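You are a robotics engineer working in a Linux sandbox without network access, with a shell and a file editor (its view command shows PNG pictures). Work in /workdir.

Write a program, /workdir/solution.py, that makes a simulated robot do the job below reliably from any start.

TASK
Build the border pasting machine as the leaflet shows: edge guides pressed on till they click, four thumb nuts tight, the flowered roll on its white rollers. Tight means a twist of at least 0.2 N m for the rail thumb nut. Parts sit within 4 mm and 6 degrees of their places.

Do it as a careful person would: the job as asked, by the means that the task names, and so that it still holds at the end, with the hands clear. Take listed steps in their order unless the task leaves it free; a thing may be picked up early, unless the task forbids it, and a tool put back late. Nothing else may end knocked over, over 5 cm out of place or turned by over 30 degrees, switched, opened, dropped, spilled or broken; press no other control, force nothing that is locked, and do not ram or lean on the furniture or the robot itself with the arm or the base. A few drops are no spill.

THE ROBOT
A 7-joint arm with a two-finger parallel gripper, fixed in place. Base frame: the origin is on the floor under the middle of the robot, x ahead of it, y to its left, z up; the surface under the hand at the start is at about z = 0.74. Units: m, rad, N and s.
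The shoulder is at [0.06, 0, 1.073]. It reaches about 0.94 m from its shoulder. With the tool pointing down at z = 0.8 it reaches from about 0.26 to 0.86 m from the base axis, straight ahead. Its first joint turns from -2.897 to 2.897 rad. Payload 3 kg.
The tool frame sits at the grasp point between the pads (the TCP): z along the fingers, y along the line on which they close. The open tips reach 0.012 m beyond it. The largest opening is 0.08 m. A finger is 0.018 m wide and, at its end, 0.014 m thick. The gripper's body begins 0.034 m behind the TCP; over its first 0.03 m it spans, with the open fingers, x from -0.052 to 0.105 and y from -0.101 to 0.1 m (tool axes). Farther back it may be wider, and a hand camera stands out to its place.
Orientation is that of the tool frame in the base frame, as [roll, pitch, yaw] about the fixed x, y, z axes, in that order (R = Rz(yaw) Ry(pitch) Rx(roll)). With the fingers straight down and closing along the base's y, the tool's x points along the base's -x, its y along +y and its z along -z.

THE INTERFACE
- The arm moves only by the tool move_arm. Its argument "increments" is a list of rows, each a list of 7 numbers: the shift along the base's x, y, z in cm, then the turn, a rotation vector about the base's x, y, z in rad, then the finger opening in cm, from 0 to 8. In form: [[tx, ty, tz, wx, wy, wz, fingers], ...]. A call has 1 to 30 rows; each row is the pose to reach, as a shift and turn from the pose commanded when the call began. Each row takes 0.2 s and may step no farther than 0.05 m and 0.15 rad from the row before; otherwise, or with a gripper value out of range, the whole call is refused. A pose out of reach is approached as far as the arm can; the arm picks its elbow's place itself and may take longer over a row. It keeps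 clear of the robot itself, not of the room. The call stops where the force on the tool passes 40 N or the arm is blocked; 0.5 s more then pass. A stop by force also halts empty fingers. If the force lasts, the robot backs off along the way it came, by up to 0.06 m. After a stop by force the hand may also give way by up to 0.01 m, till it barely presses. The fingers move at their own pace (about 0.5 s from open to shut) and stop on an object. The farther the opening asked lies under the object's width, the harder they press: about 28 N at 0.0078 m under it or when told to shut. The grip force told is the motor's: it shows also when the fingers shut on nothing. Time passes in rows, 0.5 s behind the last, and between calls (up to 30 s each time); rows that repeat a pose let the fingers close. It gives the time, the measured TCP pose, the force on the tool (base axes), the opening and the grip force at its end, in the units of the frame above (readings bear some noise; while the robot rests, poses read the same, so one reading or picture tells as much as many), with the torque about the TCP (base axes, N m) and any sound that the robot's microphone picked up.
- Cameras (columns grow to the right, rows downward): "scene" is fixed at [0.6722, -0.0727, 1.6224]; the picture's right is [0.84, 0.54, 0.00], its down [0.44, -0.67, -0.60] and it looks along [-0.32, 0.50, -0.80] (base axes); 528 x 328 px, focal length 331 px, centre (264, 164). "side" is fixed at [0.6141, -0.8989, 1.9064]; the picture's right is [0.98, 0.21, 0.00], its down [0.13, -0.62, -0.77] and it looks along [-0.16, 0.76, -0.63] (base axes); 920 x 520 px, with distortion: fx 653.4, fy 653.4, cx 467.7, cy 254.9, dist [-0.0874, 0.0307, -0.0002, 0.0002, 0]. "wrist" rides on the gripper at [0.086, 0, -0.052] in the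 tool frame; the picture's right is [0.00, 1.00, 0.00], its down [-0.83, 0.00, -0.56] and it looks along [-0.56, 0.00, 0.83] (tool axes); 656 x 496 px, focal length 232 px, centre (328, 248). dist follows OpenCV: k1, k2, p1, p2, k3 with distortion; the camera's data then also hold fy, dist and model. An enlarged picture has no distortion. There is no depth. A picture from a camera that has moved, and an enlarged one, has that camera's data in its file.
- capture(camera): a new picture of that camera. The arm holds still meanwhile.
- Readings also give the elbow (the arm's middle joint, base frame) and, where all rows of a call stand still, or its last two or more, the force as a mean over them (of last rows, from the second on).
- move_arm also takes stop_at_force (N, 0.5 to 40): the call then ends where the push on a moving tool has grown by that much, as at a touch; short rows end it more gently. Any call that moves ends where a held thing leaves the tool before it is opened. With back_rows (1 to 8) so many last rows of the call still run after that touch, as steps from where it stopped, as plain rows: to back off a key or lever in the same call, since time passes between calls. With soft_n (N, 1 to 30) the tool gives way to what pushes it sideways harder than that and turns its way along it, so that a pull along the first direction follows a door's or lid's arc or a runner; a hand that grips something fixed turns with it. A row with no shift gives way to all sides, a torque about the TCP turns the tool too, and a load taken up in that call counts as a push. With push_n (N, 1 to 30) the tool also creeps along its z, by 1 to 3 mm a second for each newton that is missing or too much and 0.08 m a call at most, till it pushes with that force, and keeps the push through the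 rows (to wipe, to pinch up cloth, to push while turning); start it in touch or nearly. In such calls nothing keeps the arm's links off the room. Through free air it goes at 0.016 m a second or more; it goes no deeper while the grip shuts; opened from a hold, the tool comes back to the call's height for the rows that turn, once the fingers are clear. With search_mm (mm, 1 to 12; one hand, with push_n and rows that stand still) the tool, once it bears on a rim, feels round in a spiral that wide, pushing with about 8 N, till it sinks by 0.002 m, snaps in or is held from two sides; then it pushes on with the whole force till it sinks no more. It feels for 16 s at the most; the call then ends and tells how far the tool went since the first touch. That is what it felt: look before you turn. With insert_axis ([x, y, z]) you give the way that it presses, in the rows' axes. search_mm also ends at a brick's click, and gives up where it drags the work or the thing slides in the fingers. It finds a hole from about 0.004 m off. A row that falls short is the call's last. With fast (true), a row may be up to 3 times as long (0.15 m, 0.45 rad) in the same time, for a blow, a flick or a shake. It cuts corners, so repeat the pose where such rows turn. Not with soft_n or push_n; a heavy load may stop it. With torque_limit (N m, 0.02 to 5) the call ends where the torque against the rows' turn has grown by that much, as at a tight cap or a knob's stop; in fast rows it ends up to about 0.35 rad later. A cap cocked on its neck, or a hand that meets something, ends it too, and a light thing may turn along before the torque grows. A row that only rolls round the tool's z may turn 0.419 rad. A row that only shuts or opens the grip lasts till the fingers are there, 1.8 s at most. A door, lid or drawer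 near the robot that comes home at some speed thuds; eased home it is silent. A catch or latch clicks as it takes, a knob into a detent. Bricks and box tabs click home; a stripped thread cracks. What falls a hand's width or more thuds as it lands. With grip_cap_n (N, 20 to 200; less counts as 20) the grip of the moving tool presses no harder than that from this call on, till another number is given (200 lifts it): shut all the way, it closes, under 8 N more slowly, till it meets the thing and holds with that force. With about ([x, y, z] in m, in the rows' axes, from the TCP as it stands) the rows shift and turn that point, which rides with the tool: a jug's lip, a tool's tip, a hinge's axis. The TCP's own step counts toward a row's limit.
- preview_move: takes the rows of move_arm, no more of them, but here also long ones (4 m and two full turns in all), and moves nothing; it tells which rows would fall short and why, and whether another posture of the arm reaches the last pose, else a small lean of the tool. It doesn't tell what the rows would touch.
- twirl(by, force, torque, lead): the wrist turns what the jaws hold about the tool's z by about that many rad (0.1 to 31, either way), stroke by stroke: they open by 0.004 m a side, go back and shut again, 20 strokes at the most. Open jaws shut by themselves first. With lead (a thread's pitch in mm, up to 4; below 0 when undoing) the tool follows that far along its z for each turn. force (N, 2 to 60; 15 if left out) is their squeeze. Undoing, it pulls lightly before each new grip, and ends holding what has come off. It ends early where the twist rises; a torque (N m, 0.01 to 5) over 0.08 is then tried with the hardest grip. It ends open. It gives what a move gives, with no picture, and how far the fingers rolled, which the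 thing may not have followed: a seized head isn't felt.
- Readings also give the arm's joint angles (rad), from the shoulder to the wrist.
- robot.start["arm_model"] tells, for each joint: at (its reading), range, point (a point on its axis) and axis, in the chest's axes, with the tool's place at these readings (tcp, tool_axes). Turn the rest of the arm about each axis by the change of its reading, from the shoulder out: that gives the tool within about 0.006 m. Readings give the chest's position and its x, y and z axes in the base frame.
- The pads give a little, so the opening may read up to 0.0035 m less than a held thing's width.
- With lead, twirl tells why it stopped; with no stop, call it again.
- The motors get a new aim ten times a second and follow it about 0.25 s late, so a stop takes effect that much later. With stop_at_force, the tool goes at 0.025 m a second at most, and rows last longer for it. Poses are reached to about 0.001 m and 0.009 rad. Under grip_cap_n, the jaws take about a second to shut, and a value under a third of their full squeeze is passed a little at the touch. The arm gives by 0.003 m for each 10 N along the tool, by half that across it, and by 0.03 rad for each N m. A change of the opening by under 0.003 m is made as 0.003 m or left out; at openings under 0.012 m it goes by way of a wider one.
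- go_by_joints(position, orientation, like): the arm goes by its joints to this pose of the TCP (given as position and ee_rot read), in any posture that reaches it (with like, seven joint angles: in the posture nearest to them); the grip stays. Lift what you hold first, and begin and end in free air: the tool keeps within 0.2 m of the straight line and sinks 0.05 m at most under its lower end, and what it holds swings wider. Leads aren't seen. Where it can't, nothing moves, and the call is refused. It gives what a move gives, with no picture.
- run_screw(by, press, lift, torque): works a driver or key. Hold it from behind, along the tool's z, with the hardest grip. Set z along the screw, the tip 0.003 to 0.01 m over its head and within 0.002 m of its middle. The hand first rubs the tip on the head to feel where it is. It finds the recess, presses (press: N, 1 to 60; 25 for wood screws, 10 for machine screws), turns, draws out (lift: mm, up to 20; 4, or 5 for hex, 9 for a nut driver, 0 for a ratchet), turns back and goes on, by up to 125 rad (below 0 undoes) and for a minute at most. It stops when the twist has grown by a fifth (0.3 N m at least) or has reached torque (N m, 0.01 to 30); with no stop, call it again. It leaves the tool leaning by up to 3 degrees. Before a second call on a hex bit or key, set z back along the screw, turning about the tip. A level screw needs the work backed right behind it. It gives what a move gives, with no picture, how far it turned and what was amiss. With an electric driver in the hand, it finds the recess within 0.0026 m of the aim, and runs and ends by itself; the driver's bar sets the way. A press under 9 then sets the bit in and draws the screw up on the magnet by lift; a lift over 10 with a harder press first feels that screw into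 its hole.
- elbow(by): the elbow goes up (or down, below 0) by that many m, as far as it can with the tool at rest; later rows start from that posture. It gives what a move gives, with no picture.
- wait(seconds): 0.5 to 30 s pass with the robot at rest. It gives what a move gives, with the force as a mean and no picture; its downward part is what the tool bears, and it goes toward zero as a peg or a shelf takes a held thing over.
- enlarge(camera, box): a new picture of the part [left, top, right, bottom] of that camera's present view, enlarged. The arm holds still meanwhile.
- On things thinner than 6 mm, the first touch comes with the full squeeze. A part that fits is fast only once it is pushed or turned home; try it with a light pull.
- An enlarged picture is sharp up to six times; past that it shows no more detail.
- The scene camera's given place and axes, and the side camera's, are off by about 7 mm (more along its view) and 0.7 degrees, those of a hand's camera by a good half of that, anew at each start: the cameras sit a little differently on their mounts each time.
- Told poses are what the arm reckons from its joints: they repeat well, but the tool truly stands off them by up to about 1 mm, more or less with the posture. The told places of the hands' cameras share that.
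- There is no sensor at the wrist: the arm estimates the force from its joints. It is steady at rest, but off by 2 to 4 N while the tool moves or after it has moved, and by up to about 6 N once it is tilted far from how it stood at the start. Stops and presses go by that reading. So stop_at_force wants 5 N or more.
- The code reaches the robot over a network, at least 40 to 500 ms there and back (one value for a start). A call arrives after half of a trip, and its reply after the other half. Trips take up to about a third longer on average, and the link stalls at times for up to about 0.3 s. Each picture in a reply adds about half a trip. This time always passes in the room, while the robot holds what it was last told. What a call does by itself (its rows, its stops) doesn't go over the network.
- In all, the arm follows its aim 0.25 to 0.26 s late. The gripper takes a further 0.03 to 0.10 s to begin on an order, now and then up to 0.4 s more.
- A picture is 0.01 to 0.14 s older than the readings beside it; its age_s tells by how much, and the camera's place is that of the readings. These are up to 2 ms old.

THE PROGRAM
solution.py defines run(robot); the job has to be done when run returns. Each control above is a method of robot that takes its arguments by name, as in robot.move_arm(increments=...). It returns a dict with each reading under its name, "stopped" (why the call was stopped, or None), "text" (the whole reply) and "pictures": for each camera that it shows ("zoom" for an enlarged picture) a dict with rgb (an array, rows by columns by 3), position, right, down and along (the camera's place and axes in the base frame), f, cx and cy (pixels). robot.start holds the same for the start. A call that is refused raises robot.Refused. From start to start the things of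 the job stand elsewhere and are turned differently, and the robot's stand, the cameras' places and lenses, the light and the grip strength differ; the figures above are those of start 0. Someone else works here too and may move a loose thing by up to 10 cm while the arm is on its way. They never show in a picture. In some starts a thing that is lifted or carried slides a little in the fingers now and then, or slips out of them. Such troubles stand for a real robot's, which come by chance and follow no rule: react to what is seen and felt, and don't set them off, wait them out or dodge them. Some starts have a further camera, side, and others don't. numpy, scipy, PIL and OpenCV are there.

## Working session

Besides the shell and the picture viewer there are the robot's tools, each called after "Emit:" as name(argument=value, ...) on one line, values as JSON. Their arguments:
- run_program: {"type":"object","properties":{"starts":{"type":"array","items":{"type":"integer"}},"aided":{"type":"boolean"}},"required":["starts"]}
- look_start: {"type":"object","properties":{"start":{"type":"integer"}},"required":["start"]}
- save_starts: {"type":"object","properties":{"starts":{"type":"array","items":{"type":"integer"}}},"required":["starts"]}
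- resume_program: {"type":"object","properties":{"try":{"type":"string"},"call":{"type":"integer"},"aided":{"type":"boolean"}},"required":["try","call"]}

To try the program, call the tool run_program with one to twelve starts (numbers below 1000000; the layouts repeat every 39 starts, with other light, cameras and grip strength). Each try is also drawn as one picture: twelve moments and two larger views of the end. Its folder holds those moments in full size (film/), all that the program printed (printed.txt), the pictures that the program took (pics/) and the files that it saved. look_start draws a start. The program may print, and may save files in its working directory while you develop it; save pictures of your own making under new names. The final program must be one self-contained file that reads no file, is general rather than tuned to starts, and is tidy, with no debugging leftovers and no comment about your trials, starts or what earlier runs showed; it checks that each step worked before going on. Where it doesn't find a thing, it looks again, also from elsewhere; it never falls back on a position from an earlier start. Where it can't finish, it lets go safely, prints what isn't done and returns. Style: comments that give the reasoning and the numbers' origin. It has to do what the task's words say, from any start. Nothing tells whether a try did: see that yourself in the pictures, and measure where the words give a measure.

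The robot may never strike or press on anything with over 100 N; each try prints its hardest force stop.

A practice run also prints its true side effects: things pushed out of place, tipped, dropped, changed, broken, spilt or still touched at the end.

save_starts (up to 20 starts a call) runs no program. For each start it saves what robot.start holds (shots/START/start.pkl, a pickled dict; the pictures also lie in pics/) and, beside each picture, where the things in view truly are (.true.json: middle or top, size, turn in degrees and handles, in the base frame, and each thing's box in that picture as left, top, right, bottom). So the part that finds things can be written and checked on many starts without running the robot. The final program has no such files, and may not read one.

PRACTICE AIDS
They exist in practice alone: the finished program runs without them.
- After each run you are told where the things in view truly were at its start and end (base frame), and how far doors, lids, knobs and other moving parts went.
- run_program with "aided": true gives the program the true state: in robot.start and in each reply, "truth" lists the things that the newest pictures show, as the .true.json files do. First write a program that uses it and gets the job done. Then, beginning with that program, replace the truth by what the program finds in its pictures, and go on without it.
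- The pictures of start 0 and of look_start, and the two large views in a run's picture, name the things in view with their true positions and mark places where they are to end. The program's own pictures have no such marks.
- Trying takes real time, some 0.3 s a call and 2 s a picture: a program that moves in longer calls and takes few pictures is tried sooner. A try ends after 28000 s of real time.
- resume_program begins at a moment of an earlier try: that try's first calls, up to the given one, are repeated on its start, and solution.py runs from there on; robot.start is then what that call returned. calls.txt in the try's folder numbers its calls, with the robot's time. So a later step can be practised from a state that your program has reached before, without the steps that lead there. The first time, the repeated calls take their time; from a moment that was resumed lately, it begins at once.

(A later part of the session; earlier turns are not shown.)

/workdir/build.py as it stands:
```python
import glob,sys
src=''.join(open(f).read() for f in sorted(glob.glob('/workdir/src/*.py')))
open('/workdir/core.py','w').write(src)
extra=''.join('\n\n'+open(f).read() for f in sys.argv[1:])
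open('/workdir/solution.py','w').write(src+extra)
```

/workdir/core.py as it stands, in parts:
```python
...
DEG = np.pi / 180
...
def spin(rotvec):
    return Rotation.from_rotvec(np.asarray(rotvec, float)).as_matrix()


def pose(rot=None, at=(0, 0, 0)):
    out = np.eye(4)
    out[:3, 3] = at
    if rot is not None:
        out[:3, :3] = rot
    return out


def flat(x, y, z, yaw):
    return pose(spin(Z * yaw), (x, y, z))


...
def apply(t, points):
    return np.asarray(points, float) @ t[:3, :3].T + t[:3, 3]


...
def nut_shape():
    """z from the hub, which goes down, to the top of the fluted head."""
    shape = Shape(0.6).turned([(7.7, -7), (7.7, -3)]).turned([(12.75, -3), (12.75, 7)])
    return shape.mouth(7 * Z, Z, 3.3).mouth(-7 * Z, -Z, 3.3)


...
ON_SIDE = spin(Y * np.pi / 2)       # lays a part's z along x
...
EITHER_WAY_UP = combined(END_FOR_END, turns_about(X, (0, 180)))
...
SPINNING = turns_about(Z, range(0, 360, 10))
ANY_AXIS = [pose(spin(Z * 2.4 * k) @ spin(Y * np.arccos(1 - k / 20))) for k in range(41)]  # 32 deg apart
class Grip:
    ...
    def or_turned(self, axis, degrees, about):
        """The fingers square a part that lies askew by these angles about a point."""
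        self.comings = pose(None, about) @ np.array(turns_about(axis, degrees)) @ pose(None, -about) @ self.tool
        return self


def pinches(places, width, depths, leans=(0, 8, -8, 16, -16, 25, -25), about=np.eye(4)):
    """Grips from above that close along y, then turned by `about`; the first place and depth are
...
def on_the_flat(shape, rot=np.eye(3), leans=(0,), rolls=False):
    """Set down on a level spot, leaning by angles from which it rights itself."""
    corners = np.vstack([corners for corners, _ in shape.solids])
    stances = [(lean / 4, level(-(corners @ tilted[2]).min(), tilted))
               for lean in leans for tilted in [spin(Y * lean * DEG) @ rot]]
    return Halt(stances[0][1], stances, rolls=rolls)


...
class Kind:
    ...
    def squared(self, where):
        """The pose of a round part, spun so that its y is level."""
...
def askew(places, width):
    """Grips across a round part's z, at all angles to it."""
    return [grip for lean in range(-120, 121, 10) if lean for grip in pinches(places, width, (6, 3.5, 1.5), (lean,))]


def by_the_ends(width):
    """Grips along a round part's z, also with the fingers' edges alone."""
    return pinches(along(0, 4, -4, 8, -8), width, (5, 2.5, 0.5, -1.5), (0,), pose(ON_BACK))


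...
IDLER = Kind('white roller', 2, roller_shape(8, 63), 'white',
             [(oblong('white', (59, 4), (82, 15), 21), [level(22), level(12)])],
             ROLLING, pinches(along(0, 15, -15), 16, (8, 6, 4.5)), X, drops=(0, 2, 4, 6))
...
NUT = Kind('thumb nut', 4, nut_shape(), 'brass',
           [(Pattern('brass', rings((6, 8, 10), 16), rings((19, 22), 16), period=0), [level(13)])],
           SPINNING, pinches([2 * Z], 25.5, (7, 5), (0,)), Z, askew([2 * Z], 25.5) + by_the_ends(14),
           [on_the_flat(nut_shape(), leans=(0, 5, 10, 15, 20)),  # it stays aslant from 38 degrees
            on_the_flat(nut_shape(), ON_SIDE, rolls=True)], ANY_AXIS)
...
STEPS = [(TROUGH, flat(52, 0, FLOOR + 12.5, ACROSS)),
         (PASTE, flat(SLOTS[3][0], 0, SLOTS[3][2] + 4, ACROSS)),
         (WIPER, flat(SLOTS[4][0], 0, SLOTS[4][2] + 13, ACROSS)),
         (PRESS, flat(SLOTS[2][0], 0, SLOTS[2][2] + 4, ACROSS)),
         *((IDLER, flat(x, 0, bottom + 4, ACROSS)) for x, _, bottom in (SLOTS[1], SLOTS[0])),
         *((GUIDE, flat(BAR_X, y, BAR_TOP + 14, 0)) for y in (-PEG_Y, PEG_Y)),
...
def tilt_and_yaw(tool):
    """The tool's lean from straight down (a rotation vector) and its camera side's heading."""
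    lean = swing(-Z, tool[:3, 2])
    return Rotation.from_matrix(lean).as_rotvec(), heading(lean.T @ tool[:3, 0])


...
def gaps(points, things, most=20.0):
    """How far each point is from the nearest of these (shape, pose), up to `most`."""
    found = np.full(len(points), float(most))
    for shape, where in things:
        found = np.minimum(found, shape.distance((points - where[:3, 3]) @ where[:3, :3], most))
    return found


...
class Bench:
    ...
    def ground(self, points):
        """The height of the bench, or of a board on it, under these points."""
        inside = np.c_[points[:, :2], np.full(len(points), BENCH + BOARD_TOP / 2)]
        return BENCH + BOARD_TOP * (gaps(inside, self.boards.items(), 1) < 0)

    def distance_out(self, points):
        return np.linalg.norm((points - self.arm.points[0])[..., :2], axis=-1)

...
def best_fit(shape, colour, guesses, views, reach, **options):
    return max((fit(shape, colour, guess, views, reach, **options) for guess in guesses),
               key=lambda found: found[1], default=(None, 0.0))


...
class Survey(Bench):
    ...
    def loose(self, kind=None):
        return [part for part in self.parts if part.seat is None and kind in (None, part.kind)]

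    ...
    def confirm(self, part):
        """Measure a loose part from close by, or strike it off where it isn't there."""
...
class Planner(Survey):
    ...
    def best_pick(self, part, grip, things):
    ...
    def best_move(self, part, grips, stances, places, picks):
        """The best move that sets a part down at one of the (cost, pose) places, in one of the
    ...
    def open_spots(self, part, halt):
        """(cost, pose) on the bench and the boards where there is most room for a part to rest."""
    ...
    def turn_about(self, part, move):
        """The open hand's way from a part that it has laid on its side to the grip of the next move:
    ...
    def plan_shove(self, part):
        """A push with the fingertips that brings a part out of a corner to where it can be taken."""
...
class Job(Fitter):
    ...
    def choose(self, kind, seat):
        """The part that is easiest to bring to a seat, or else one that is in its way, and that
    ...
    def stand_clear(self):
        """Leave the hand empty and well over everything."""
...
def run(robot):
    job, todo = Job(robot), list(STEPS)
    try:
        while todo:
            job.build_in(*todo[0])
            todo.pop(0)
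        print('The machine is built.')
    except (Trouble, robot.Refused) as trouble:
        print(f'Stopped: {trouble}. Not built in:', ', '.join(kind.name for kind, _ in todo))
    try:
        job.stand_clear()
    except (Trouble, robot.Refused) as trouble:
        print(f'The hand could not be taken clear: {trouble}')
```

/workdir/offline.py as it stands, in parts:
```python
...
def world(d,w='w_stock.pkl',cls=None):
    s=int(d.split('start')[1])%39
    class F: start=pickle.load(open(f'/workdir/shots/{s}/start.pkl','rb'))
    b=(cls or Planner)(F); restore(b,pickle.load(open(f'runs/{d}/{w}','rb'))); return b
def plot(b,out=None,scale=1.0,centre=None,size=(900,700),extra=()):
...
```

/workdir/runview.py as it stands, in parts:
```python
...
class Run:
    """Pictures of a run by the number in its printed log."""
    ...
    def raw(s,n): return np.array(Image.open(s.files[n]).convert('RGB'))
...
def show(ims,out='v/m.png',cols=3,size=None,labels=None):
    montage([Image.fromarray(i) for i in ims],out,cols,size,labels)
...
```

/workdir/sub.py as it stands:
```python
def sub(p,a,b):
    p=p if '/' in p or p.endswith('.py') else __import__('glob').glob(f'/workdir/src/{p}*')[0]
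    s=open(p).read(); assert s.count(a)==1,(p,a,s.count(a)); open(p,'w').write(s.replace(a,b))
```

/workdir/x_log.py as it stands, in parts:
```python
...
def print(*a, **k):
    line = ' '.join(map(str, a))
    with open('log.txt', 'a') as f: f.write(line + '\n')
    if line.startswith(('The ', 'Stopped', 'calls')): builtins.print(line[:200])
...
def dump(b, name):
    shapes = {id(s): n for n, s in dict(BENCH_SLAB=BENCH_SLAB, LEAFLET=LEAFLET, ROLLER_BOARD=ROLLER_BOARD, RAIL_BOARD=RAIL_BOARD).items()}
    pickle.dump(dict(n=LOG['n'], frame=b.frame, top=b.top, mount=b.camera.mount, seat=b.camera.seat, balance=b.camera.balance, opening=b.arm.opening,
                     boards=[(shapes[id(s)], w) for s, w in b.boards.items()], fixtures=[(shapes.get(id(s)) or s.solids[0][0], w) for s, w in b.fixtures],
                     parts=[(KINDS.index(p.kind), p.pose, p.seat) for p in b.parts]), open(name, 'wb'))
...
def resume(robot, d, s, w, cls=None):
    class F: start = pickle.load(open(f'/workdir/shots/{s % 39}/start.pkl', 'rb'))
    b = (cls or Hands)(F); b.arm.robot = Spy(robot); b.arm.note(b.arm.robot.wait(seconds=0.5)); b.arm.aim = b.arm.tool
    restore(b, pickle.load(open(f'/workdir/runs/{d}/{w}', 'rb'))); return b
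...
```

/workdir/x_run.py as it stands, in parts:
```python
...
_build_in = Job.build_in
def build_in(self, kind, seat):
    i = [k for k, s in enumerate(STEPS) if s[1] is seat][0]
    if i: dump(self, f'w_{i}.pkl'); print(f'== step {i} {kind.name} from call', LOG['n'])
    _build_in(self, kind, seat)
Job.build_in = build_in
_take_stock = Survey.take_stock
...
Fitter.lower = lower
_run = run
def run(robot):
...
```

```bash
cd /workdir && cat offline.py | head -30; python - <<'E'
from sub import sub
sub('28','''             EITHER_WAY_UP, [grip.or_turned(X, range(-30, 31, 10), 9 * Z)
                             for grip in pinches([13 * Z + x * X for x in (0, 15, -15, 30, -30)], 3.8, (12, 9, 6.5))],
''','''             EITHER_WAY_UP, [grip.or_turned(X, degrees, 9 * Z, cost)  # twisted far, it jams in its cradle
                             for degrees, cost in [((0, 10, -10), 0), ((20, -20, 30, -30), 12)]
                             for grip in pinches([13 * Z + x * X for x in (0, 15, -15, 30, -30, 42, -42, 50, -50)],
                                                 3.8, (12, 9, 6.5))],
''')
sub('28','''    def or_turned(self, axis, degrees, about):
        """The fingers square a part that lies askew by these angles about a point."""
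''','''    def or_turned(self, axis, degrees, about, cost=0):
        """The fingers square a part that lies askew by these angles about a point."""
        self.cost += cost
''')
E
python build.py; cat > t_w.py <<'E'
from offline import *
import time,sys
for d in ['027_start42','027_start48','029_start63','029_start77','030_start116','037_start70','037_start76','037_start110','036_start60']:
    b=world(d,'w_2.pkl',Job); t=time.time()
    p,m=b.choose(*STEPS[2])
    def desc(h):
        t, y = tilt_and_yaw(h.tool); l = h.tool[:3, :3].T @ t
        return '[%.1f x%d y%d o%d]' % (h.cost, round(l[0] / DEG), round(l[1] / DEG), h.opening)
    print(d,p.kind.name,'g%.1f'%m.grip.cost,m.grip.tool[:3,3].round(),desc(m.pick),desc(m.put),m.halt is not None,b.daring,'%.1fs'%(time.time()-t))
E
timeout 500 python -u t_w.py
```

```text
from runview import *
exec(open('x_log.py').read().split('_fit = fit')[0]); del print; exec('def desc'+open('x_log.py').read().split('def desc')[1].split('_check_grip =')[0])
def world(d,w='w_stock.pkl',cls=None):
    s=int(d.split('start')[1])%39
    class F: start=pickle.load(open(f'/workdir/shots/{s}/start.pkl','rb'))
    b=(cls or Planner)(F); restore(b,pickle.load(open(f'runs/{d}/{w}','rb'))); return b
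def plot(b,out=None,scale=1.0,centre=None,size=(900,700),extra=()):
    im=np.full((size[1],size[0],3),255,np.uint8); c=b.frame[:2,3] if centre is None else np.array(centre[:2])
    P=lambda p:np.int32((np.asarray(p)[...,:2]-c)*[scale,-scale]+np.array(size)/2)
    for sh,w in b.things()[1:]+list(extra):
        for cs,_ in sh.solids: cv2.polylines(im,[cv2.convexHull(P(apply(w,cs)))],True,(0,0,0) if sh is not FRAME else (0,128,0),1)
    for p in b.parts:
        if p.kind.axis is Z: cv2.line(im,P(p.pose[:3,3]),P(apply(p.pose,25*Z)),(255,0,0),1)
    cv2.circle(im,P([60,0]),6,(0,0,255),-1)
    if out: Image.fromarray(im).save(out)
    return im
def boards_over(R,b,n):
    if n not in R.files: n=min(R.files,key=lambda k:abs(k-n))
    v=R(n); im=R.raw(n).copy()
    for sh,w in b.boards.items():
        for cs,_ in sh.solids:
            top=apply(w,cs[cs[:,2]>1][[0,1,3,2]])
            seg=np.vstack([np.linspace(top[i],top[(i+1)%4],60) for i in range(4)]); seg=seg[v.depth(seg)>20]
            for p in v.project(seg):
                if abs(p).max()<3000: cv2.circle(im,(int(p[0]),int(p[1])),1,(255,0,255),-1)
    return im
027_start42 wiper g3.1 [30.  0. 16.] [0.4 x0 y0 o15] [0.1 x0 y0 o13] False 0.0 0.8s
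027_start48 wiper g3.1 [30.  0. 16.] [1.4 x-10 y0 o15] [0.0 x0 y0 o13] False 0.0 1.1s
029_start63 wiper g14.7 [15.  0. 18.] [2.2 x19 y0 o15] [0.0 x0 y0 o13] False 0.0 1.3s
029_start77 wiper g3.1 [30.  0. 16.] [1.3 x-10 y0 o15] [0.0 x0 y0 o13] False 0.0 1.3s
030_start116 wiper g3.1 [30.  0. 16.] [1.4 x-10 y0 o15] [0.0 x0 y0 o13] False 0.0 1.4s
037_start70 wiper g3.1 [30.  0. 16.] [1.2 x10 y0 o15] [0.0 x0 y0 o13] False 0.0 1.0s
037_start76 wiper g13.0 [ 0.  0. 16.] [1.0 x8 y0 o15] [0.0 x0 y0 o13] False 0.0 1.2s
037_start110 wiper g1.0 [ 0.  0. 16.] [1.2 x10 y1 o15] [0.1 x0 y0 o13] False 0.0 0.8s
036_start60 wiper g1.0 [ 0.  0. 16.] [1.0 x10 y0 o15] [0.1 x0 y0 o13] False 0.0 0.7s
```

```bash
cd /workdir && cat > t_72.py <<'E'
from offline import *
import time
d='037_start72'; R=Run(d); b=world(d,'w_5.pkl',Job)
p=b.loose(IDLER)[0]; views=[R(n) for n in R.files if 329<n<=334]
best=best_fit(IDLER.shape,'white',[flat(388,487,749,a*DEG) for a in range(20,70,8)],views,8); print(best[1],best[0].round(2))
p.pose=IDLER.squared(best[0])
for b.daring in (0,0.8,1.6):
    t=time.time(); r=b.plan_shove(p); print(b.daring, r and (desc(r[1].pick),(r[1].put.tool-r[1].pick.tool)[:3,3].round()),time.time()-t)
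plot(b,'v/m.png',1.6,p.pose[:3,3])
E
timeout 500 python -u t_72.py
```

```text
0.7148484688667093 [[ 7.1000e-01 -7.0000e-01 -7.0000e-02  3.8814e+02]
 [ 7.0000e-01  7.1000e-01  7.0000e-02  4.8646e+02]
 [ 1.0000e-02 -1.0000e-01  1.0000e+00  7.4938e+02]
 [ 0.0000e+00  0.0000e+00  0.0000e+00  1.0000e+00]]
0 None 3.3885438442230225
0.8 ('[1.0 x0 y15 o13]', array([-53., -45.,   0.])) 2.114022731781006
1.6 ('[1.0 x0 y15 o13]', array([-53., -45.,   0.])) 1.2463233470916748
```

```bash
cd /workdir && python - <<'E'
from sub import sub
sub('70','''        for self.daring in (0.0, 0.8):
            for plan in filter(None, map(self.plan_shove, parts)):''','''        for self.daring in DARINGS:
            for plan in filter(None, map(self.plan_shove, parts)):''')
sub('70','''        for self.daring in (0.0, 0.8, 1.6):
''','''        for self.daring in DARINGS:
''')
sub('70','''        for self.daring in (0.0, 1.6):
''','''        for self.daring in DARINGS[::2]:
''')
sub('70','''FARTHEST = 790.0  # from the shoulder; pointing straight down, the tool reaches 800
''','''FARTHEST = 790.0           # from the shoulder; pointing straight down, the tool reaches 800
DARINGS = (0.0, 0.8, 1.6)  # a plan is sought with room to spare first, and last with fingertips that may graze
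''')
sub('50','''        for yaw, length in itertools.product(range(0, 360, 15), (45, 70)):  # the hand needs some 40 beside a wall
''','''        lengths = (45, 70 + kind.half.max() // 40 * 30)  # the hand needs some 40 beside a wall
        for yaw, length in itertools.product(range(0, 360, 15), {70, *lengths}):
''')
E
python build.py; timeout 500 python -u t_72.py | tail -3
```

```text
0 None 4.018390655517578
0.8 ('[1.0 x0 y15 o13]', array([-76., -65.,   0.])) 2.194504499435425
1.6 ('[1.0 x0 y15 o13]', array([-76., -65.,   0.])) 1.4139773845672607
```

```bash
cd /workdir && python - <<'E'
from sub import sub
sub('50','''        lengths = (45, 70 + kind.half.max() // 40 * 30)  # the hand needs some 40 beside a wall
        for yaw, length in itertools.product(range(0, 360, 15), {70, *lengths}):
''','''        lengths = (45, 70) if kind.half.max() < 40 else (45, 70, 100)  # the hand needs some 40 beside a wall
        for yaw, length in itertools.product(range(0, 360, 15), lengths):
''')
sub('70','''    except (Trouble, robot.Refused) as trouble:
        print(f'Stopped: {trouble}. Not built in:\'''','''    except Exception as trouble:  # whatever it was, the hand mustn't be left holding a part
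        print(f'Stopped: {trouble}. Not built in:\'''')
s=open('x_run.py').read()
s=s.replace("    _build_in(self, kind, seat)\n","    try: _build_in(self, kind, seat)\n    except Exception:\n        import traceback; print(traceback.format_exc()[-1500:]); dump(self, 'w_end.pkl'); raise\n")
open('x_run.py','w').write(s)
E
rm -rf src_bak9; cp -r src src_bak9; python build.py x_log.py x_run.py && python -c "import solution"
```

```text
(no output)
```

Emit:
run_program(starts=[128,192,81,87,109,155])

```text
start 128: the program ran to its end; ended at 2297 s after 920 calls; force stops 0; side effects: none; picture: runs/039_start128/film.png
truly, at the start (base frame, m): pasting machine frame middle [0.452, 0.404, 0.789], turned 53.0 degrees; ribbed paste roller middle [0.126, 0.636, 0.776], turned -41.0 degrees; press roller middle [0.17, 0.598, 0.764], turned -41.0 degrees; idler roller middle [0.206, 0.567, 0.762], turned -41.0 degrees; idler roller middle [0.24, 0.537, 0.762], turned -41.0 degrees; wiper bar middle [0.277, 0.505, 0.764], turned -41.0 degrees; flowered border roll middle [0.25, 0.721, 0.773], turned -41.0 degrees; paste trough middle [0.798, 0.285, 0.76], turned -100.0 degrees; keeper rail middle [0.625, 0.163, 0.76], turned -48.0 degrees; keeper rail middle [0.657, 0.192, 0.76], turned -48.0 degrees; edge guide middle [0.381, 0.589, 0.755], turned 98.0 degrees; edge guide middle [0.321, 0.716, 0.755], turned 179.0 degrees; rail thumb nut middle [0.495, 0.211, 0.755], turned 67.0 degrees; rail thumb nut middle [0.686, 0.379, 0.755], turned -104.0 degrees; rail thumb nut middle [0.647, 0.299, 0.755], turned -152.0 degrees; rail thumb nut middle [0.757, 0.161, 0.755], turned 118.0 degrees
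truly, at the end (base frame, m): pasting machine frame middle [0.451, 0.402, 0.789], turned 53.0 degrees; ribbed paste roller middle [0.481, 0.442, 0.783], turned 53.0 degrees; press roller middle [0.465, 0.421, 0.803], turned 53.0 degrees; idler roller middle [0.397, 0.332, 0.79], turned 53.0 degrees; idler roller middle [0.422, 0.367, 0.79], turned 53.0 degrees; wiper bar middle [0.496, 0.463, 0.798], turned 53.0 degrees; flowered border roll middle [0.41, 0.349, 0.815], turned 53.0 degrees; paste trough middle [0.481, 0.445, 0.763], turned 53.0 degrees; keeper rail middle [0.394, 0.445, 0.819], turned -127.0 degrees; keeper rail middle [0.506, 0.361, 0.819], turned -127.0 degrees; edge guide middle [0.483, 0.358, 0.802], turned 33.0 degrees; edge guide middle [0.399, 0.421, 0.802], turned 54.0 degrees; rail thumb nut middle [0.437, 0.268, 0.83], turned 51.0 degrees; rail thumb nut middle [0.464, 0.537, 0.83], turned -104.0 degrees; rail thumb nut middle [0.576, 0.453, 0.83], turned -164.0 degrees; rail thumb nut middle [0.325, 0.352, 0.83], turned 110.0 degrees
The machine is built.
calls 920 real 3724 s

start 192: the program ran to its end; ended at 2565 s after 1105 calls; force stops 0; side effects: none; picture: runs/039_start192/film.png
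truly, at the start (base frame, m): pasting machine frame middle [0.265, 0.377, 0.789], turned 134.0 degrees; ribbed paste roller middle [0.001, 0.667, 0.776], turned -47.0 degrees; press roller middle [0.041, 0.625, 0.764], turned -47.0 degrees; idler roller middle [0.074, 0.59, 0.762], turned -47.0 degrees; idler roller middle [0.105, 0.557, 0.762], turned -47.0 degrees; wiper bar middle [0.138, 0.522, 0.764], turned -47.0 degrees; flowered border roll middle [0.133, 0.739, 0.773], turned -47.0 degrees; paste trough middle [0.591, 0.281, 0.76], turned -140.0 degrees; keeper rail middle [0.467, 0.166, 0.76], turned -50.0 degrees; keeper rail middle [0.5, 0.193, 0.76], turned -50.0 degrees; edge guide middle [0.154, 0.49, 0.752], turned -19.0 degrees; edge guide middle [0.087, 0.785, 0.755], turned 133.0 degrees; rail thumb nut middle [0.337, 0.194, 0.751], turned -155.0 degrees; rail thumb nut middle [0.621, 0.152, 0.755], turned -173.0 degrees; rail thumb nut middle [0.464, 0.306, 0.755], turned -134.0 degrees; rail thumb nut middle [0.446, 0.088, 0.755], turned 88.0 degrees
truly, at the end (base frame, m): pasting machine frame middle [0.263, 0.376, 0.789], turned 134.0 degrees; ribbed paste roller middle [0.229, 0.412, 0.783], turned 134.0 degrees; press roller middle [0.248, 0.393, 0.803], turned 134.0 degrees; idler roller middle [0.324, 0.313, 0.79], turned 134.0 degrees; idler roller middle [0.295, 0.343, 0.79], turned -46.0 degrees; wiper bar middle [0.211, 0.43, 0.798], turned -46.0 degrees; flowered border roll middle [0.133, 0.739, 0.773], turned -47.0 degrees; paste trough middle [0.227, 0.412, 0.763], turned -46.0 degrees; keeper rail middle [0.314, 0.424, 0.819], turned -46.0 degrees; keeper rail middle [0.213, 0.327, 0.819], turned -46.0 degrees; edge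 guide middle [0.236, 0.327, 0.802], turned 10.0 degrees; edge guide middle [0.313, 0.401, 0.802], turned 14.0 degrees; rail thumb nut middle [0.508, 0.362, 0.755], turned 170.0 degrees; rail thumb nut middle [0.394, 0.34, 0.83], turned -122.0 degrees; rail thumb nut middle [0.293, 0.243, 0.83], turned -132.0 degrees; rail thumb nut middle [0.234, 0.508, 0.83], turned 169.0 degrees
Stopped: the thumb nut could not be built in. Not built in: thumb nut, flowered roll
calls 1105 real 3824 s

start 81: the program ran to its end; ended at 2078 s after 937 calls; force stops 0; side effects: none; picture: runs/039_start81/film.png
truly, at the start (base frame, m): pasting machine frame middle [0.462, 0.499, 0.789], turned -46.0 degrees; ribbed paste roller middle [0.136, 0.741, 0.776], turned -46.0 degrees; press roller middle [0.176, 0.699, 0.764], turned -46.0 degrees; idler roller middle [0.209, 0.665, 0.762], turned -46.0 degrees; idler roller middle [0.241, 0.632, 0.762], turned -46.0 degrees; wiper bar middle [0.275, 0.597, 0.764], turned -46.0 degrees; flowered border roll middle [0.266, 0.814, 0.773], turned -46.0 degrees; paste trough middle [0.793, 0.3, 0.76], turned -139.0 degrees; keeper rail middle [0.633, 0.228, 0.76], turned -43.0 degrees; keeper rail middle [0.663, 0.26, 0.76], turned -43.0 degrees; edge guide middle [0.326, 0.795, 0.755], turned 77.0 degrees; edge guide middle [0.343, 0.739, 0.755], turned -95.0 degrees; rail thumb nut middle [0.493, 0.263, 0.755], turned 129.0 degrees; rail thumb nut middle [0.577, 0.213, 0.755], turned -43.0 degrees; rail thumb nut middle [0.604, 0.407, 0.753], turned -135.0 degrees; rail thumb nut middle [0.669, 0.315, 0.755], turned 64.0 degrees
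truly, at the end (base frame, m): pasting machine frame middle [0.46, 0.498, 0.789], turned -46.0 degrees; ribbed paste roller middle [0.495, 0.463, 0.783], turned -46.0 degrees; press roller middle [0.476, 0.481, 0.803], turned -46.0 degrees; idler roller middle [0.399, 0.562, 0.79], turned -45.0 degrees; idler roller middle [0.429, 0.531, 0.79], turned -46.0 degrees; wiper bar middle [0.513, 0.444, 0.798], turned 134.0 degrees; flowered border roll middle [0.414, 0.546, 0.815], turned -45.0 degrees; paste trough middle [0.497, 0.462, 0.763], turned -46.0 degrees; keeper rail middle [0.41, 0.449, 0.819], turned -46.0 degrees; keeper rail middle [0.51, 0.547, 0.819], turned -46.0 degrees; edge guide middle [0.486, 0.546, 0.802], turned -88.0 degrees; edge guide middle [0.411, 0.472, 0.802], turned 58.0 degrees; rail thumb nut middle [0.428, 0.63, 0.83], turned 171.0 degrees; rail thumb nut middle [0.329, 0.532, 0.83], turned -13.0 degrees; rail thumb nut middle [0.591, 0.464, 0.83], turned -171.0 degrees; rail thumb nut middle [0.491, 0.366, 0.83], turned 100.0 degrees
The machine is built.
calls 937 real 3312 s

start 87: the program ran to its end; ended at 2152 s after 911 calls; force stops 0; side effects: none; picture: runs/039_start87/film.png
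truly, at the start (base frame, m): pasting machine frame middle [0.428, 0.471, 0.789], turned -155.0 degrees; ribbed paste roller middle [0.095, 0.678, 0.776], turned -42.0 degrees; press roller middle [0.138, 0.639, 0.764], turned -42.0 degrees; idler roller middle [0.174, 0.607, 0.762], turned -42.0 degrees; idler roller middle [0.208, 0.576, 0.762], turned -42.0 degrees; wiper bar middle [0.243, 0.543, 0.764], turned -42.0 degrees; flowered border roll middle [0.221, 0.759, 0.773], turned -42.0 degrees; paste trough middle [0.74, 0.34, 0.76], turned 38.0 degrees; keeper rail middle [0.567, 0.216, 0.76], turned -45.0 degrees; keeper rail middle [0.597, 0.246, 0.76], turned -45.0 degrees; edge guide middle [0.193, 0.807, 0.755], turned 164.0 degrees; edge guide middle [0.237, 0.468, 0.747], turned -35.0 degrees; rail thumb nut middle [0.455, 0.202, 0.747], turned -131.0 degrees; rail thumb nut middle [0.693, 0.231, 0.755], turned 120.0 degrees; rail thumb nut middle [0.549, 0.358, 0.755], turned 80.0 degrees; rail thumb nut middle [0.578, 0.077, 0.747], turned -49.0 degrees
truly, at the end (base frame, m): pasting machine frame middle [0.427, 0.47, 0.789], turned -155.0 degrees; ribbed paste roller middle [0.382, 0.449, 0.783], turned 25.0 degrees; press roller middle [0.406, 0.461, 0.803], turned 25.0 degrees; idler roller middle [0.507, 0.508, 0.79], turned 25.0 degrees; idler roller middle [0.469, 0.491, 0.79], turned 25.0 degrees; wiper bar middle [0.359, 0.438, 0.798], turned -155.0 degrees; flowered border roll middle [0.488, 0.499, 0.815], turned 25.0 degrees; paste trough middle [0.38, 0.45, 0.763], turned 25.0 degrees; keeper rail middle [0.398, 0.534, 0.819], turned -155.0 degrees; keeper rail middle [0.457, 0.407, 0.819], turned -155.0 degrees; edge guide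 middle [0.464, 0.429, 0.802], turned 29.0 degrees; edge guide middle [0.42, 0.525, 0.802], turned -124.0 degrees; rail thumb nut middle [0.352, 0.358, 0.83], turned -97.0 degrees; rail thumb nut middle [0.562, 0.456, 0.83], turned 90.0 degrees; rail thumb nut middle [0.503, 0.583, 0.83], turned 22.0 degrees; rail thumb nut middle [0.293, 0.485, 0.83], turned -27.0 degrees
The machine is built.
calls 911 real 3481 s

start 109: the program ran to its end; ended at 2217 s after 938 calls; force stops 0; side effects: none; picture: runs/039_start109/film.png
truly, at the start (base frame, m): pasting machine frame middle [0.407, 0.393, 0.789], turned 23.0 degrees; ribbed paste roller middle [0.087, 0.622, 0.776], turned -48.0 degrees; press roller middle [0.126, 0.579, 0.764], turned -48.0 degrees; idler roller middle [0.158, 0.543, 0.762], turned -48.0 degrees; idler roller middle [0.188, 0.508, 0.762], turned -48.0 degrees; wiper bar middle [0.22, 0.473, 0.764], turned -48.0 degrees; flowered border roll middle [0.221, 0.69, 0.773], turned -48.0 degrees; paste trough middle [0.735, 0.197, 0.76], turned -40.0 degrees; keeper rail middle [0.59, 0.126, 0.76], turned -43.0 degrees; keeper rail middle [0.619, 0.158, 0.76], turned -43.0 degrees; edge guide middle [0.189, 0.773, 0.747], turned 131.0 degrees; edge guide middle [0.305, 0.619, 0.755], turned 144.0 degrees; rail thumb nut middle [0.55, 0.106, 0.755], turned 43.0 degrees; rail thumb nut middle [0.443, 0.198, 0.747], turned 158.0 degrees; rail thumb nut middle [0.603, 0.328, 0.755], turned -69.0 degrees; rail thumb nut middle [0.577, 0.268, 0.755], turned 172.0 degrees
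truly, at the end (base frame, m): pasting machine frame middle [0.405, 0.393, 0.789], turned 23.0 degrees; ribbed paste roller middle [0.451, 0.413, 0.783], turned -157.0 degrees; press roller middle [0.427, 0.403, 0.803], turned 23.0 degrees; idler roller middle [0.324, 0.359, 0.79], turned 23.0 degrees; idler roller middle [0.363, 0.375, 0.79], turned 23.0 degrees; wiper bar middle [0.475, 0.422, 0.798], turned 23.0 degrees; flowered border roll middle [0.343, 0.368, 0.815], turned 23.0 degrees; paste trough middle [0.453, 0.414, 0.763], turned 23.0 degrees; keeper rail middle [0.378, 0.457, 0.819], turned -157.0 degrees; keeper rail middle [0.432, 0.329, 0.819], turned -157.0 degrees; edge guide middle [0.369, 0.436, 0.802], turned 80.0 degrees; edge guide middle [0.411, 0.338, 0.802], turned 14.0 degrees; rail thumb nut middle [0.325, 0.283, 0.83], turned 15.0 degrees; rail thumb nut middle [0.484, 0.503, 0.83], turned 76.0 degrees; rail thumb nut middle [0.271, 0.412, 0.83], turned -41.0 degrees; rail thumb nut middle [0.539, 0.374, 0.83], turned 134.0 degrees
The machine is built.
calls 938 real 3597 s

start 155: the program ran to its end; ended at 2203 s after 938 calls; force stops 0; side effects: none; picture: runs/039_start155/film.png
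truly, at the start (base frame, m): pasting machine frame middle [0.433, 0.546, 0.789], turned 22.0 degrees; ribbed paste roller middle [0.102, 0.757, 0.776], turned -45.0 degrees; press roller middle [0.143, 0.716, 0.764], turned -45.0 degrees; idler roller middle [0.177, 0.682, 0.762], turned -45.0 degrees; idler roller middle [0.209, 0.649, 0.762], turned -45.0 degrees; wiper bar middle [0.243, 0.615, 0.764], turned -45.0 degrees; flowered border roll middle [0.231, 0.832, 0.773], turned -45.0 degrees; paste trough middle [0.684, 0.401, 0.76], turned -44.0 degrees; keeper rail middle [0.602, 0.287, 0.76], turned -44.0 degrees; keeper rail middle [0.632, 0.318, 0.76], turned -44.0 degrees; edge guide middle [0.338, 0.816, 0.747], turned 12.0 degrees; edge guide middle [0.363, 0.81, 0.747], turned 122.0 degrees; rail thumb nut middle [0.47, 0.326, 0.755], turned 132.0 degrees; rail thumb nut middle [0.63, 0.496, 0.755], turned 46.0 degrees; rail thumb nut middle [0.596, 0.43, 0.755], turned 65.0 degrees; rail thumb nut middle [0.737, 0.289, 0.755], turned 174.0 degrees
truly, at the end (base frame, m): pasting machine frame middle [0.424, 0.533, 0.789], turned 23.0 degrees; ribbed paste roller middle [0.471, 0.552, 0.783], turned 23.0 degrees; press roller middle [0.447, 0.541, 0.803], turned 23.0 degrees; idler roller middle [0.343, 0.498, 0.79], turned 23.0 degrees; idler roller middle [0.383, 0.515, 0.79], turned 23.0 degrees; wiper bar middle [0.494, 0.564, 0.798], turned -157.0 degrees; flowered border roll middle [0.362, 0.508, 0.815], turned 23.0 degrees; paste trough middle [0.472, 0.555, 0.763], turned 22.0 degrees; keeper rail middle [0.451, 0.469, 0.819], turned -158.0 degrees; keeper rail middle [0.397, 0.598, 0.819], turned -157.0 degrees; edge guide middle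 [0.389, 0.576, 0.802], turned 85.0 degrees; edge guide middle [0.43, 0.478, 0.802], turned 103.0 degrees; rail thumb nut middle [0.345, 0.424, 0.83], turned 86.0 degrees; rail thumb nut middle [0.504, 0.643, 0.83], turned 55.0 degrees; rail thumb nut middle [0.558, 0.514, 0.83], turned -3.0 degrees; rail thumb nut middle [0.29, 0.553, 0.83], turned -125.0 degrees
The machine is built.
calls 938 real 3638 s
```

```bash
cd /workdir && python digest.py 039 5 | grep -v minq | cut -c1-170; awk '/== step 13/,0' runs/039_start192/log.txt | grep -v "fit recognise\|board" | cut -c1-170 | head -50
```

```text
039_start81 The machine is built. calls 937 real 3312 s |  {} boards 2 fixtures 3  tw [0.5, 0.48, 0.5, 0.53]
  s0 slid pic162 q=0.83 d=[0.3, 0.0, 5.0] r=[-0.0, 3.7, -0.2] w=2.4 imprint
  s2 slid pic230 q=0.81 d=[1.0, 0.2, -3.0] r=[0.1, -0.9, 0.0] w=3.2 imprint
  s10 search
039_start87 The machine is built. calls 911 real 3481 s |  {} boards 2 fixtures 3  tw [0.39, 0.31, 0.4, 0.31]
  s11 search
039_start109 The machine is built. calls 938 real 3597 s |  {} boards 2 fixtures 3  tw [0.39, 0.35, 0.36, 0.42]
  s10 search
039_start128 The machine is built. calls 920 real 3724 s |  {} boards 2 fixtures 3  tw [0.31, 0.39, 0.35, 0.27]
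  s7 edge guide: the edge guide has slipped out of the fingers
  s11 thumb nut: the thumb nut is not where it was
039_start155 The machine is built. calls 938 real 3638 s |  {} boards 2 fixtures 3  tw [0.42, 0.5, 0.47, 0.36]
  s0 draw: r 797 [-12.4, -18.0, 0.0] call 137
  s6 edge guide g4.1 [6.7 x0 y40 o27] [2.5 x0 y40 o23] halt1 daring 0.8 call 372 24s at [362.0, 810.0, 747.0]
  s7 edge guide shove: [55.0, -43.0] [2.3 x0 y30 o13] [0.4 x0 y30 o13] seat daring 0.0 call 451 42s at [337.0, 816.0, 748.0]
  s13 slid pic853 q=0.91 d=[0.2, 0.0, 3.1] r=[-0.1, 0.2, 0.0] w=24.5 imprint
039_start192 Stopped: the thumb nut c calls 1105 real 3824 s |  {} boards 2 fixtures 3  tw [0.39, 0.44, 0.35]
  s2 slid pic225 q=0.89 d=[-0.9, -0.0, 2.8] r=[-0.4, -2.2, -0.1] w=3.1 imprint
  s2 slid pic233 q=0.91 d=[0.9, -0.0, -2.6] r=[0.2, 2.3, 0.1] w=3.1 imprint
  s6 #374['heard: thud']
  s6 edge guide: the arm was held up on its way (stopped in row 23: the held thing left the tool; the commanded pose is now the measured one)
  s6 edge guide: the arm was held up on its way (stopped in row 24: the held thing left the tool; the commanded pose is now the measured one)
  ... 22 more
== step 13 thumb nut from call 933
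thumb nut g2.0 [5.6 x-15 y24 o30] [1.1 x0 y55 o33] halt0 daring 0.8 call 933 4s at [337.0, 194.0, 751.0]
   fit check_part brass pic936 n=1 q=0.81 d=[-0.1, 0.3, 0.9] r=[-4.2, 0.3, -2.9]
   fit check_part brass pic939 n=2 q=0.79 d=[-0.3, 0.3, 0.3] r=[-4.3, 0.4, -2.8]
   grip pic944 q=0.71 d=[-0.2, -0.2, 0.5] r=[0.1, -0.1, 0.3] w=24.7 learn
   grip pic947 q=0.68 d=[-0.5, -0.3, 0.7] r=[0.4, -0.3, 1.1] w=24.7 model
   grip pic950 q=0.66 d=[-0.3, -0.2, 0.5] r=[0.4, 1.3, 1.2] w=24.7 model
   lowered [-0.5, -0.1, 0.1] F [1.0, -1.2, 1.3]
thumb nut g1.0 [0.0 x0 y0 o37] [0.0 x0 y0 o33] seat daring 0.0 call 960 1s at [531.0, 332.0, 755.0]
   fit check_part brass pic963 n=1 q=0.71 d=[-0.1, -0.0, -0.5] r=[0.0, -0.0, -0.0]
   fit check_part brass pic966 n=2 q=0.76 d=[-0.1, -0.1, 0.1] r=[-0.0, 0.0, -0.0]
   grip pic971 q=0.85 d=[-0.3, -0.1, -0.1] r=[-0.1, 0.1, 0.0] w=24.7 learn
   grip pic974 q=0.92 d=[0.0, -0.0, -0.0] r=[0.0, -0.0, 0.0] w=24.7 imprint
   #975 move_arm rows=27 {} t=2168 z=868.7 F=[0.4, -1.5, -0.5] w=16.8 q3=-0.02 stopped in row 5: the held thing left the tool; the commanded pose is now the measured one 
thumb nut: the arm was held up on its way (stopped in row 5: the held thing left the tool; the commanded pose is now the measured one)
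thumb nut: no thumb nut was found that the fingers can get at
thumb nut: no thumb nut was found that the fingers can get at
thumb nut: no thumb nut was found that the fingers can get at
thumb nut: no thumb nut was found that the fingers can get at
thumb nut: no thumb nut was found that the fingers can get at
thumb nut: no thumb nut was found that the fingers can get at
thumb nut: no thumb nut was found that the fingers can get at
thumb nut: no thumb nut was found that the fingers can get at
   #1089 elbow rows=0 {'by': 0.3} t=2491 z=1093.4 F=[1.4, -0.6, -1.4] w=36.7 q3=-0.89  
thumb nut: no thumb nut was found that the fingers can get at
thumb nut: no thumb nut was found that the fingers can get at
thumb nut: no thumb nut was found that the fingers can get at
thumb nut: no thumb nut was found that the fingers can get at
thumb nut: no thumb nut was found that the fingers can get at
thumb nut: no thumb nut was found that the fingers can get at
Traceback (most recent call last):
  File "solution.py", line 2401, in build_in
    try: _build_in(self, kind, seat)
         ~~~~~~~~~^^^^^^^^^^^^^^^^^^
  File "solution.py", line 2269, in build_in
    raise Trouble(f'the {kind.name} could not be built in')
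<run_path>.Trouble: the thumb nut could not be built in

Stopped: the thumb nut could not be built in. Not built in: thumb nut, flowered roll
calls 1105 real 3824 s
```

```bash
cd /workdir && sed -n '/#975 move/,$p' runs/039_start192/log.txt | grep -v "fingers can get" | cut -c1-130 | head -20; python - <<'E'
from offline import *
R=Run('039_start192'); ns=[n for n in R.files if n>975][:8]
show([R.raw(n) for n in ns],cols=4,size=(492,372),labels=ns)
E
```

```text
   #975 move_arm rows=27 {} t=2168 z=868.7 F=[0.4, -1.5, -0.5] w=16.8 q3=-0.02 stopped in row 5: the held thing left the tool; the
thumb nut: the arm was held up on its way (stopped in row 5: the held thing left the tool; the commanded pose is now the measured 
   fit recognise brass pic983 n=2 q=0.31 d=[-1.3, -1.1, -0.9] r=[-8.5, -8.8, -6.2]
   fit recognise brass pic995 n=2 q=0.77 d=[0.0, 0.0, -0.0] r=[-0.1, -0.0, -3.4]
   board [-1.0, 2.0, -0.0]
   board [2.1, 1.1, 0.1]
   fit recognise brass pic1025 n=2 q=0.77 d=[0.0, -0.1, 0.1] r=[-0.2, -0.3, -1.1]
   fit recognise white pic1031 n=2 q=0.95 d=[-0.0, 0.0, 0.0] r=[-3.7, -3.5, -0.0]
   board [0.4, -0.2, -0.0]
   board [-0.4, -0.3, -0.1]
   fit recognise brass pic1061 n=2 q=0.77 d=[-0.0, 0.0, 0.1] r=[0.1, -0.0, 0.2]
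   fit recognise white pic1067 n=2 q=0.95 d=[-0.0, -0.0, -0.0] r=[3.6, 3.4, 0.0]
   #1089 elbow rows=0 {'by': 0.3} t=2491 z=1093.4 F=[1.4, -0.6, -1.4] w=36.7 q3=-0.89  
   board [0.4, 0.3, -0.0]
   board [0.6, 0.5, 0.1]
   fit recognise brass pic1098 n=2 q=0.77 d=[0.1, 0.0, -0.1] r=[-0.0, -0.1, 6.0]
   fit recognise white pic1104 n=2 q=0.94 d=[-0.0, -0.0, 0.0] r=[1.0, 0.9, 0.0]
Traceback (most recent call last):
  File "solution.py", line 2401, in build_in
    try: _build_in(self, kind, seat)
```

View /workdir/v/m.png

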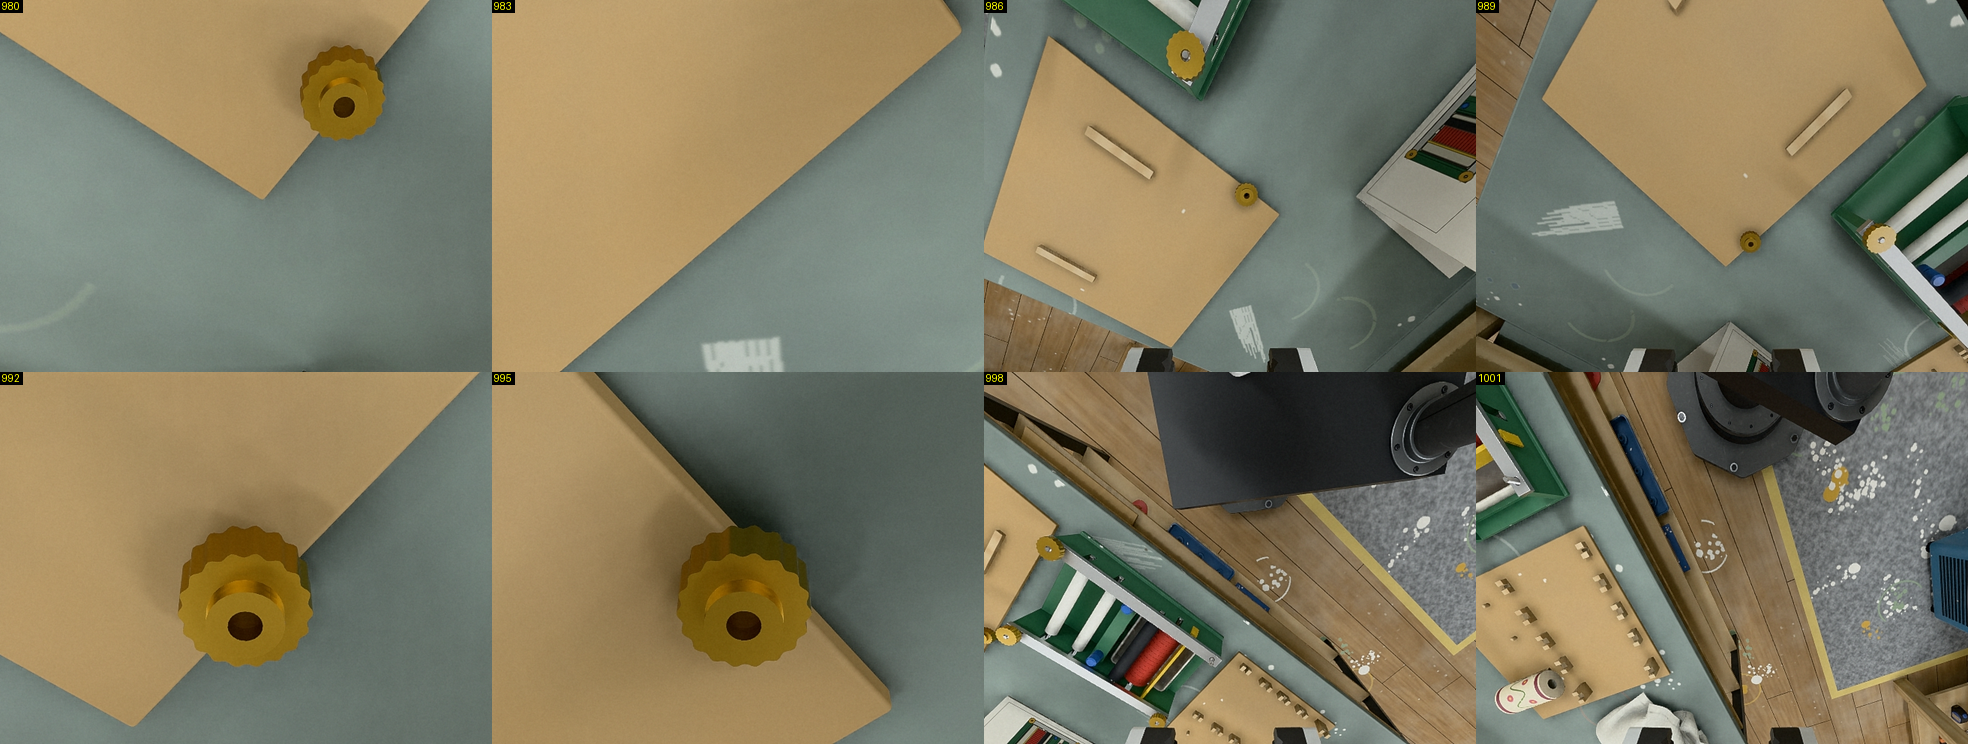

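```bash
cd /workdir && python build.py && cat > t_192.py <<'E'
from offline import *
import time
b=world('039_start192','w_end.pkl',Job); p=b.loose(NUT)[0]; print(p.pose.round(2)); seat=STEPS[13][1]
things=b.things(p)
for b.daring in (0,1.6):
    ok=[(g,b.best_pick(p,g,things)) for g in NUT.grips+NUT.turning_grips]
    print(b.daring,'picks',[(round(np.degrees(np.arctan2(g.tool[0,2],-g.tool[2,2]))),round(g.width),desc(h)) for g,h in ok if h][:14])
b.daring=0
for h in NUT.halts:
    t=time.time(); m=b.best_move(p,NUT.grips+NUT.turning_grips,h.stances,b.open_spots(p,h),{}); print('halt',h.rolls,m and (desc(m.pick),desc(m.put),m.grip.width),time.time()-t)
    if m and h.rolls:
        was=p.pose; p.pose=NUT.squared(m.place@h.rest); p.laid_by=m.put.tool; print(p.pose.round(2))
        m.onward=b.plan(p,seat,1); print('onward',m.onward and (desc(m.onward.pick),desc(m.onward.put),m.onward.grip.width)); p.pose=was; p.laid_by=None
        if m.onward: print('turn',b.turn_about(p,m) is not None)
E
timeout 550 python -u t_192.py
```

```text
[[ 8.7000e-01 -4.9000e-01 -1.0000e-02  5.0824e+02]
 [-4.9000e-01 -8.7000e-01 -1.0000e-02  3.6248e+02]
 [-0.0000e+00  1.0000e-02 -1.0000e+00  7.5421e+02]
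 [ 0.0000e+00  0.0000e+00  0.0000e+00  1.0000e+00]]
0 picks []
1.6 picks []
halt False None 0.43458008766174316
halt True None 0.5426774024963379
```

```bash
cd /workdir && python - <<'E'
from sub import sub
sub('28','''    return [grip for lean in range(-120, 121, 10) if lean for grip in pinches(places, width, (6, 3.5, 1.5), (lean,))]
''','''    return [grip for lean in range(10, 360, 10) for grip in pinches(places, width, (6, 3.5, 1.5), (lean,))]


def overturned_nut():
    """Leaning grips on a nut that lies on its head: only the fingertips' lower corners get down to that."""
    return [grip for lean in (20, 25, 30, 35, 40) for side in (-1, 1)
            for grip in pinches([(5 * side, 0, 2)], 25.5, (0, -1, -2, -3), (180 + lean * side,))]
''')
sub('28','''           SPINNING, pinches([2 * Z], 25.5, (7, 5), (0,)), Z, askew([2 * Z], 25.5) + by_the_ends(14),
''','''           SPINNING, pinches([2 * Z], 25.5, (7, 5), (0,)), Z, askew([2 * Z], 25.5) + by_the_ends(14) + overturned_nut(),
''')
sub('28','''            on_the_flat(nut_shape(), ON_SIDE, rolls=True)], ANY_AXIS)''','''            on_the_flat(nut_shape(), ON_SIDE, (0, 5, 10), rolls=True)], ANY_AXIS)''')
E
python build.py; cat >> t_192.py <<'E'
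t=time.time(); p,m=b.choose(NUT,seat); print('choose',b.daring,desc(m.pick),desc(m.put),m.grip.tool[:3,3].round(1),m.place[:3,3].round(),(m.place@m.stance)[:3,2].round(2),time.time()-t)
o=m.onward; print(desc(o.pick),desc(o.put),o.grip.width,o.grip.tool[:3,3].round(1),(o.place@o.stance)[:3,2].round(2))
tips=apply(m.pick.tool,[(9,0,12),(-9,0,12)])-p.pose[:3,3]; print(tips.round(1))
rng=np.random.default_rng(0)
for k in range(5):
    for _ in range(100):
        xy=apply(b.top[0],np.r_[rng.uniform(-1,1,2)*(b.top[1]-60),0]); z=b.ground(xy[None])[0]
        w=pose(spin(X*np.pi),(xy[0],xy[1],z+7))
        if gaps(apply(w,NUT.skin)+0.5*Z,b.things(p)).min()>0 and 300<b.distance_out(xy)<750: break
    p.pose=w; t=time.time()
    try: q,m=b.choose(NUT,seat); print(xy.round(),z,b.daring,m.grip is not None,desc(m.pick),desc(m.put),round(time.time()-t))
    except Trouble as e: print(xy.round(),e,round(time.time()-t))
E
timeout 570 python -u t_192.py 2>&1 | cut -c1-250 | tail -18
```

```text
1.6 picks [(-160, 26, '[4.9 x-1 y20 o37]'), (-170, 26, '[3.8 x-1 y10 o30]'), (-170, 26, '[2.7 x-1 y10 o30]'), (-180, 26, '[2.5 x0 y1 o37]'), (-180, 26, '[1.1 x0 y1 o37]'), (170, 26, '[4.5 x1 y-10 o30]'), (170, 26, '[2.9 x0 y-9 o37]'), (160, 26, '[5.1
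halt False None 0.48450326919555664
halt True ('[4.9 x-1 y-30 o37]', '[0.8 x0 y50 o33]', 25.5) 1.697756290435791
[[-0.0000e+00  8.7000e-01 -5.0000e-01  5.6040e+02]
 [-0.0000e+00 -5.0000e-01 -8.7000e-01  2.7372e+02]
 [-1.0000e+00  0.0000e+00  0.0000e+00  7.6075e+02]
 [ 0.0000e+00  0.0000e+00  0.0000e+00  1.0000e+00]]
onward ('[3.0 x-10 y-20 o33]', '[1.1 x0 y55 o33]', 25.5)
turn True
choose 0.0 [4.9 x-1 y-30 o37] [0.8 x0 y50 o33] [ -2.    0.  -10.1] [560. 274. 748.] [-0.49 -0.85 -0.17] 4.207842588424683
[3.0 x-10 y-20 o33] [1.1 x0 y55 o33] 25.5 [-9.9  0.   5.6] [-0.   -0.26  0.97]
[[  3.6  -1.3  -4.8]
 [-11.1   3.9   4.3]]
[506.  75. 740.] 748.0 0.0 True [4.9 x0 y-30 o37] [1.2 x0 y50 o33] 4
[641. 450. 740.] 740.0 0.0 True [4.8 x0 y-30 o37] [1.2 x0 y50 o33] 4
[294. 480. 740.] 740.0 0.0 True [5.8 x0 y40 o37] [1.8 x0 y-40 o33] 3
[420. 153. 740.] 748.0 0.0 True [4.9 x0 y-30 o37] [1.2 x0 y50 o33] 4
[441. 566. 740.] 740.0 0.0 True [5.0 x0 y-30 o37] [1.2 x0 y50 o33] 3
```

```bash
cd /workdir; cat > x_try.py <<'E'
def run(robot):
    b = resume(robot, '039_start192', 36, 'w_end.pkl', Job); b.arm.robot.Refused = robot.Refused
    b.confirm(b.loose(NUT)[0])
    for step in STEPS[13:]: b.build_in(*step)
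    b.stand_clear(); print('The end')
E
python - <<'E'
s=open('/workdir/x_run.py').read()
open('/workdir/x_wrap.py','w').write(s[:s.index('_run = run')])
E
python build.py x_log.py x_wrap.py x_try.py
```

```text
(no output)
```

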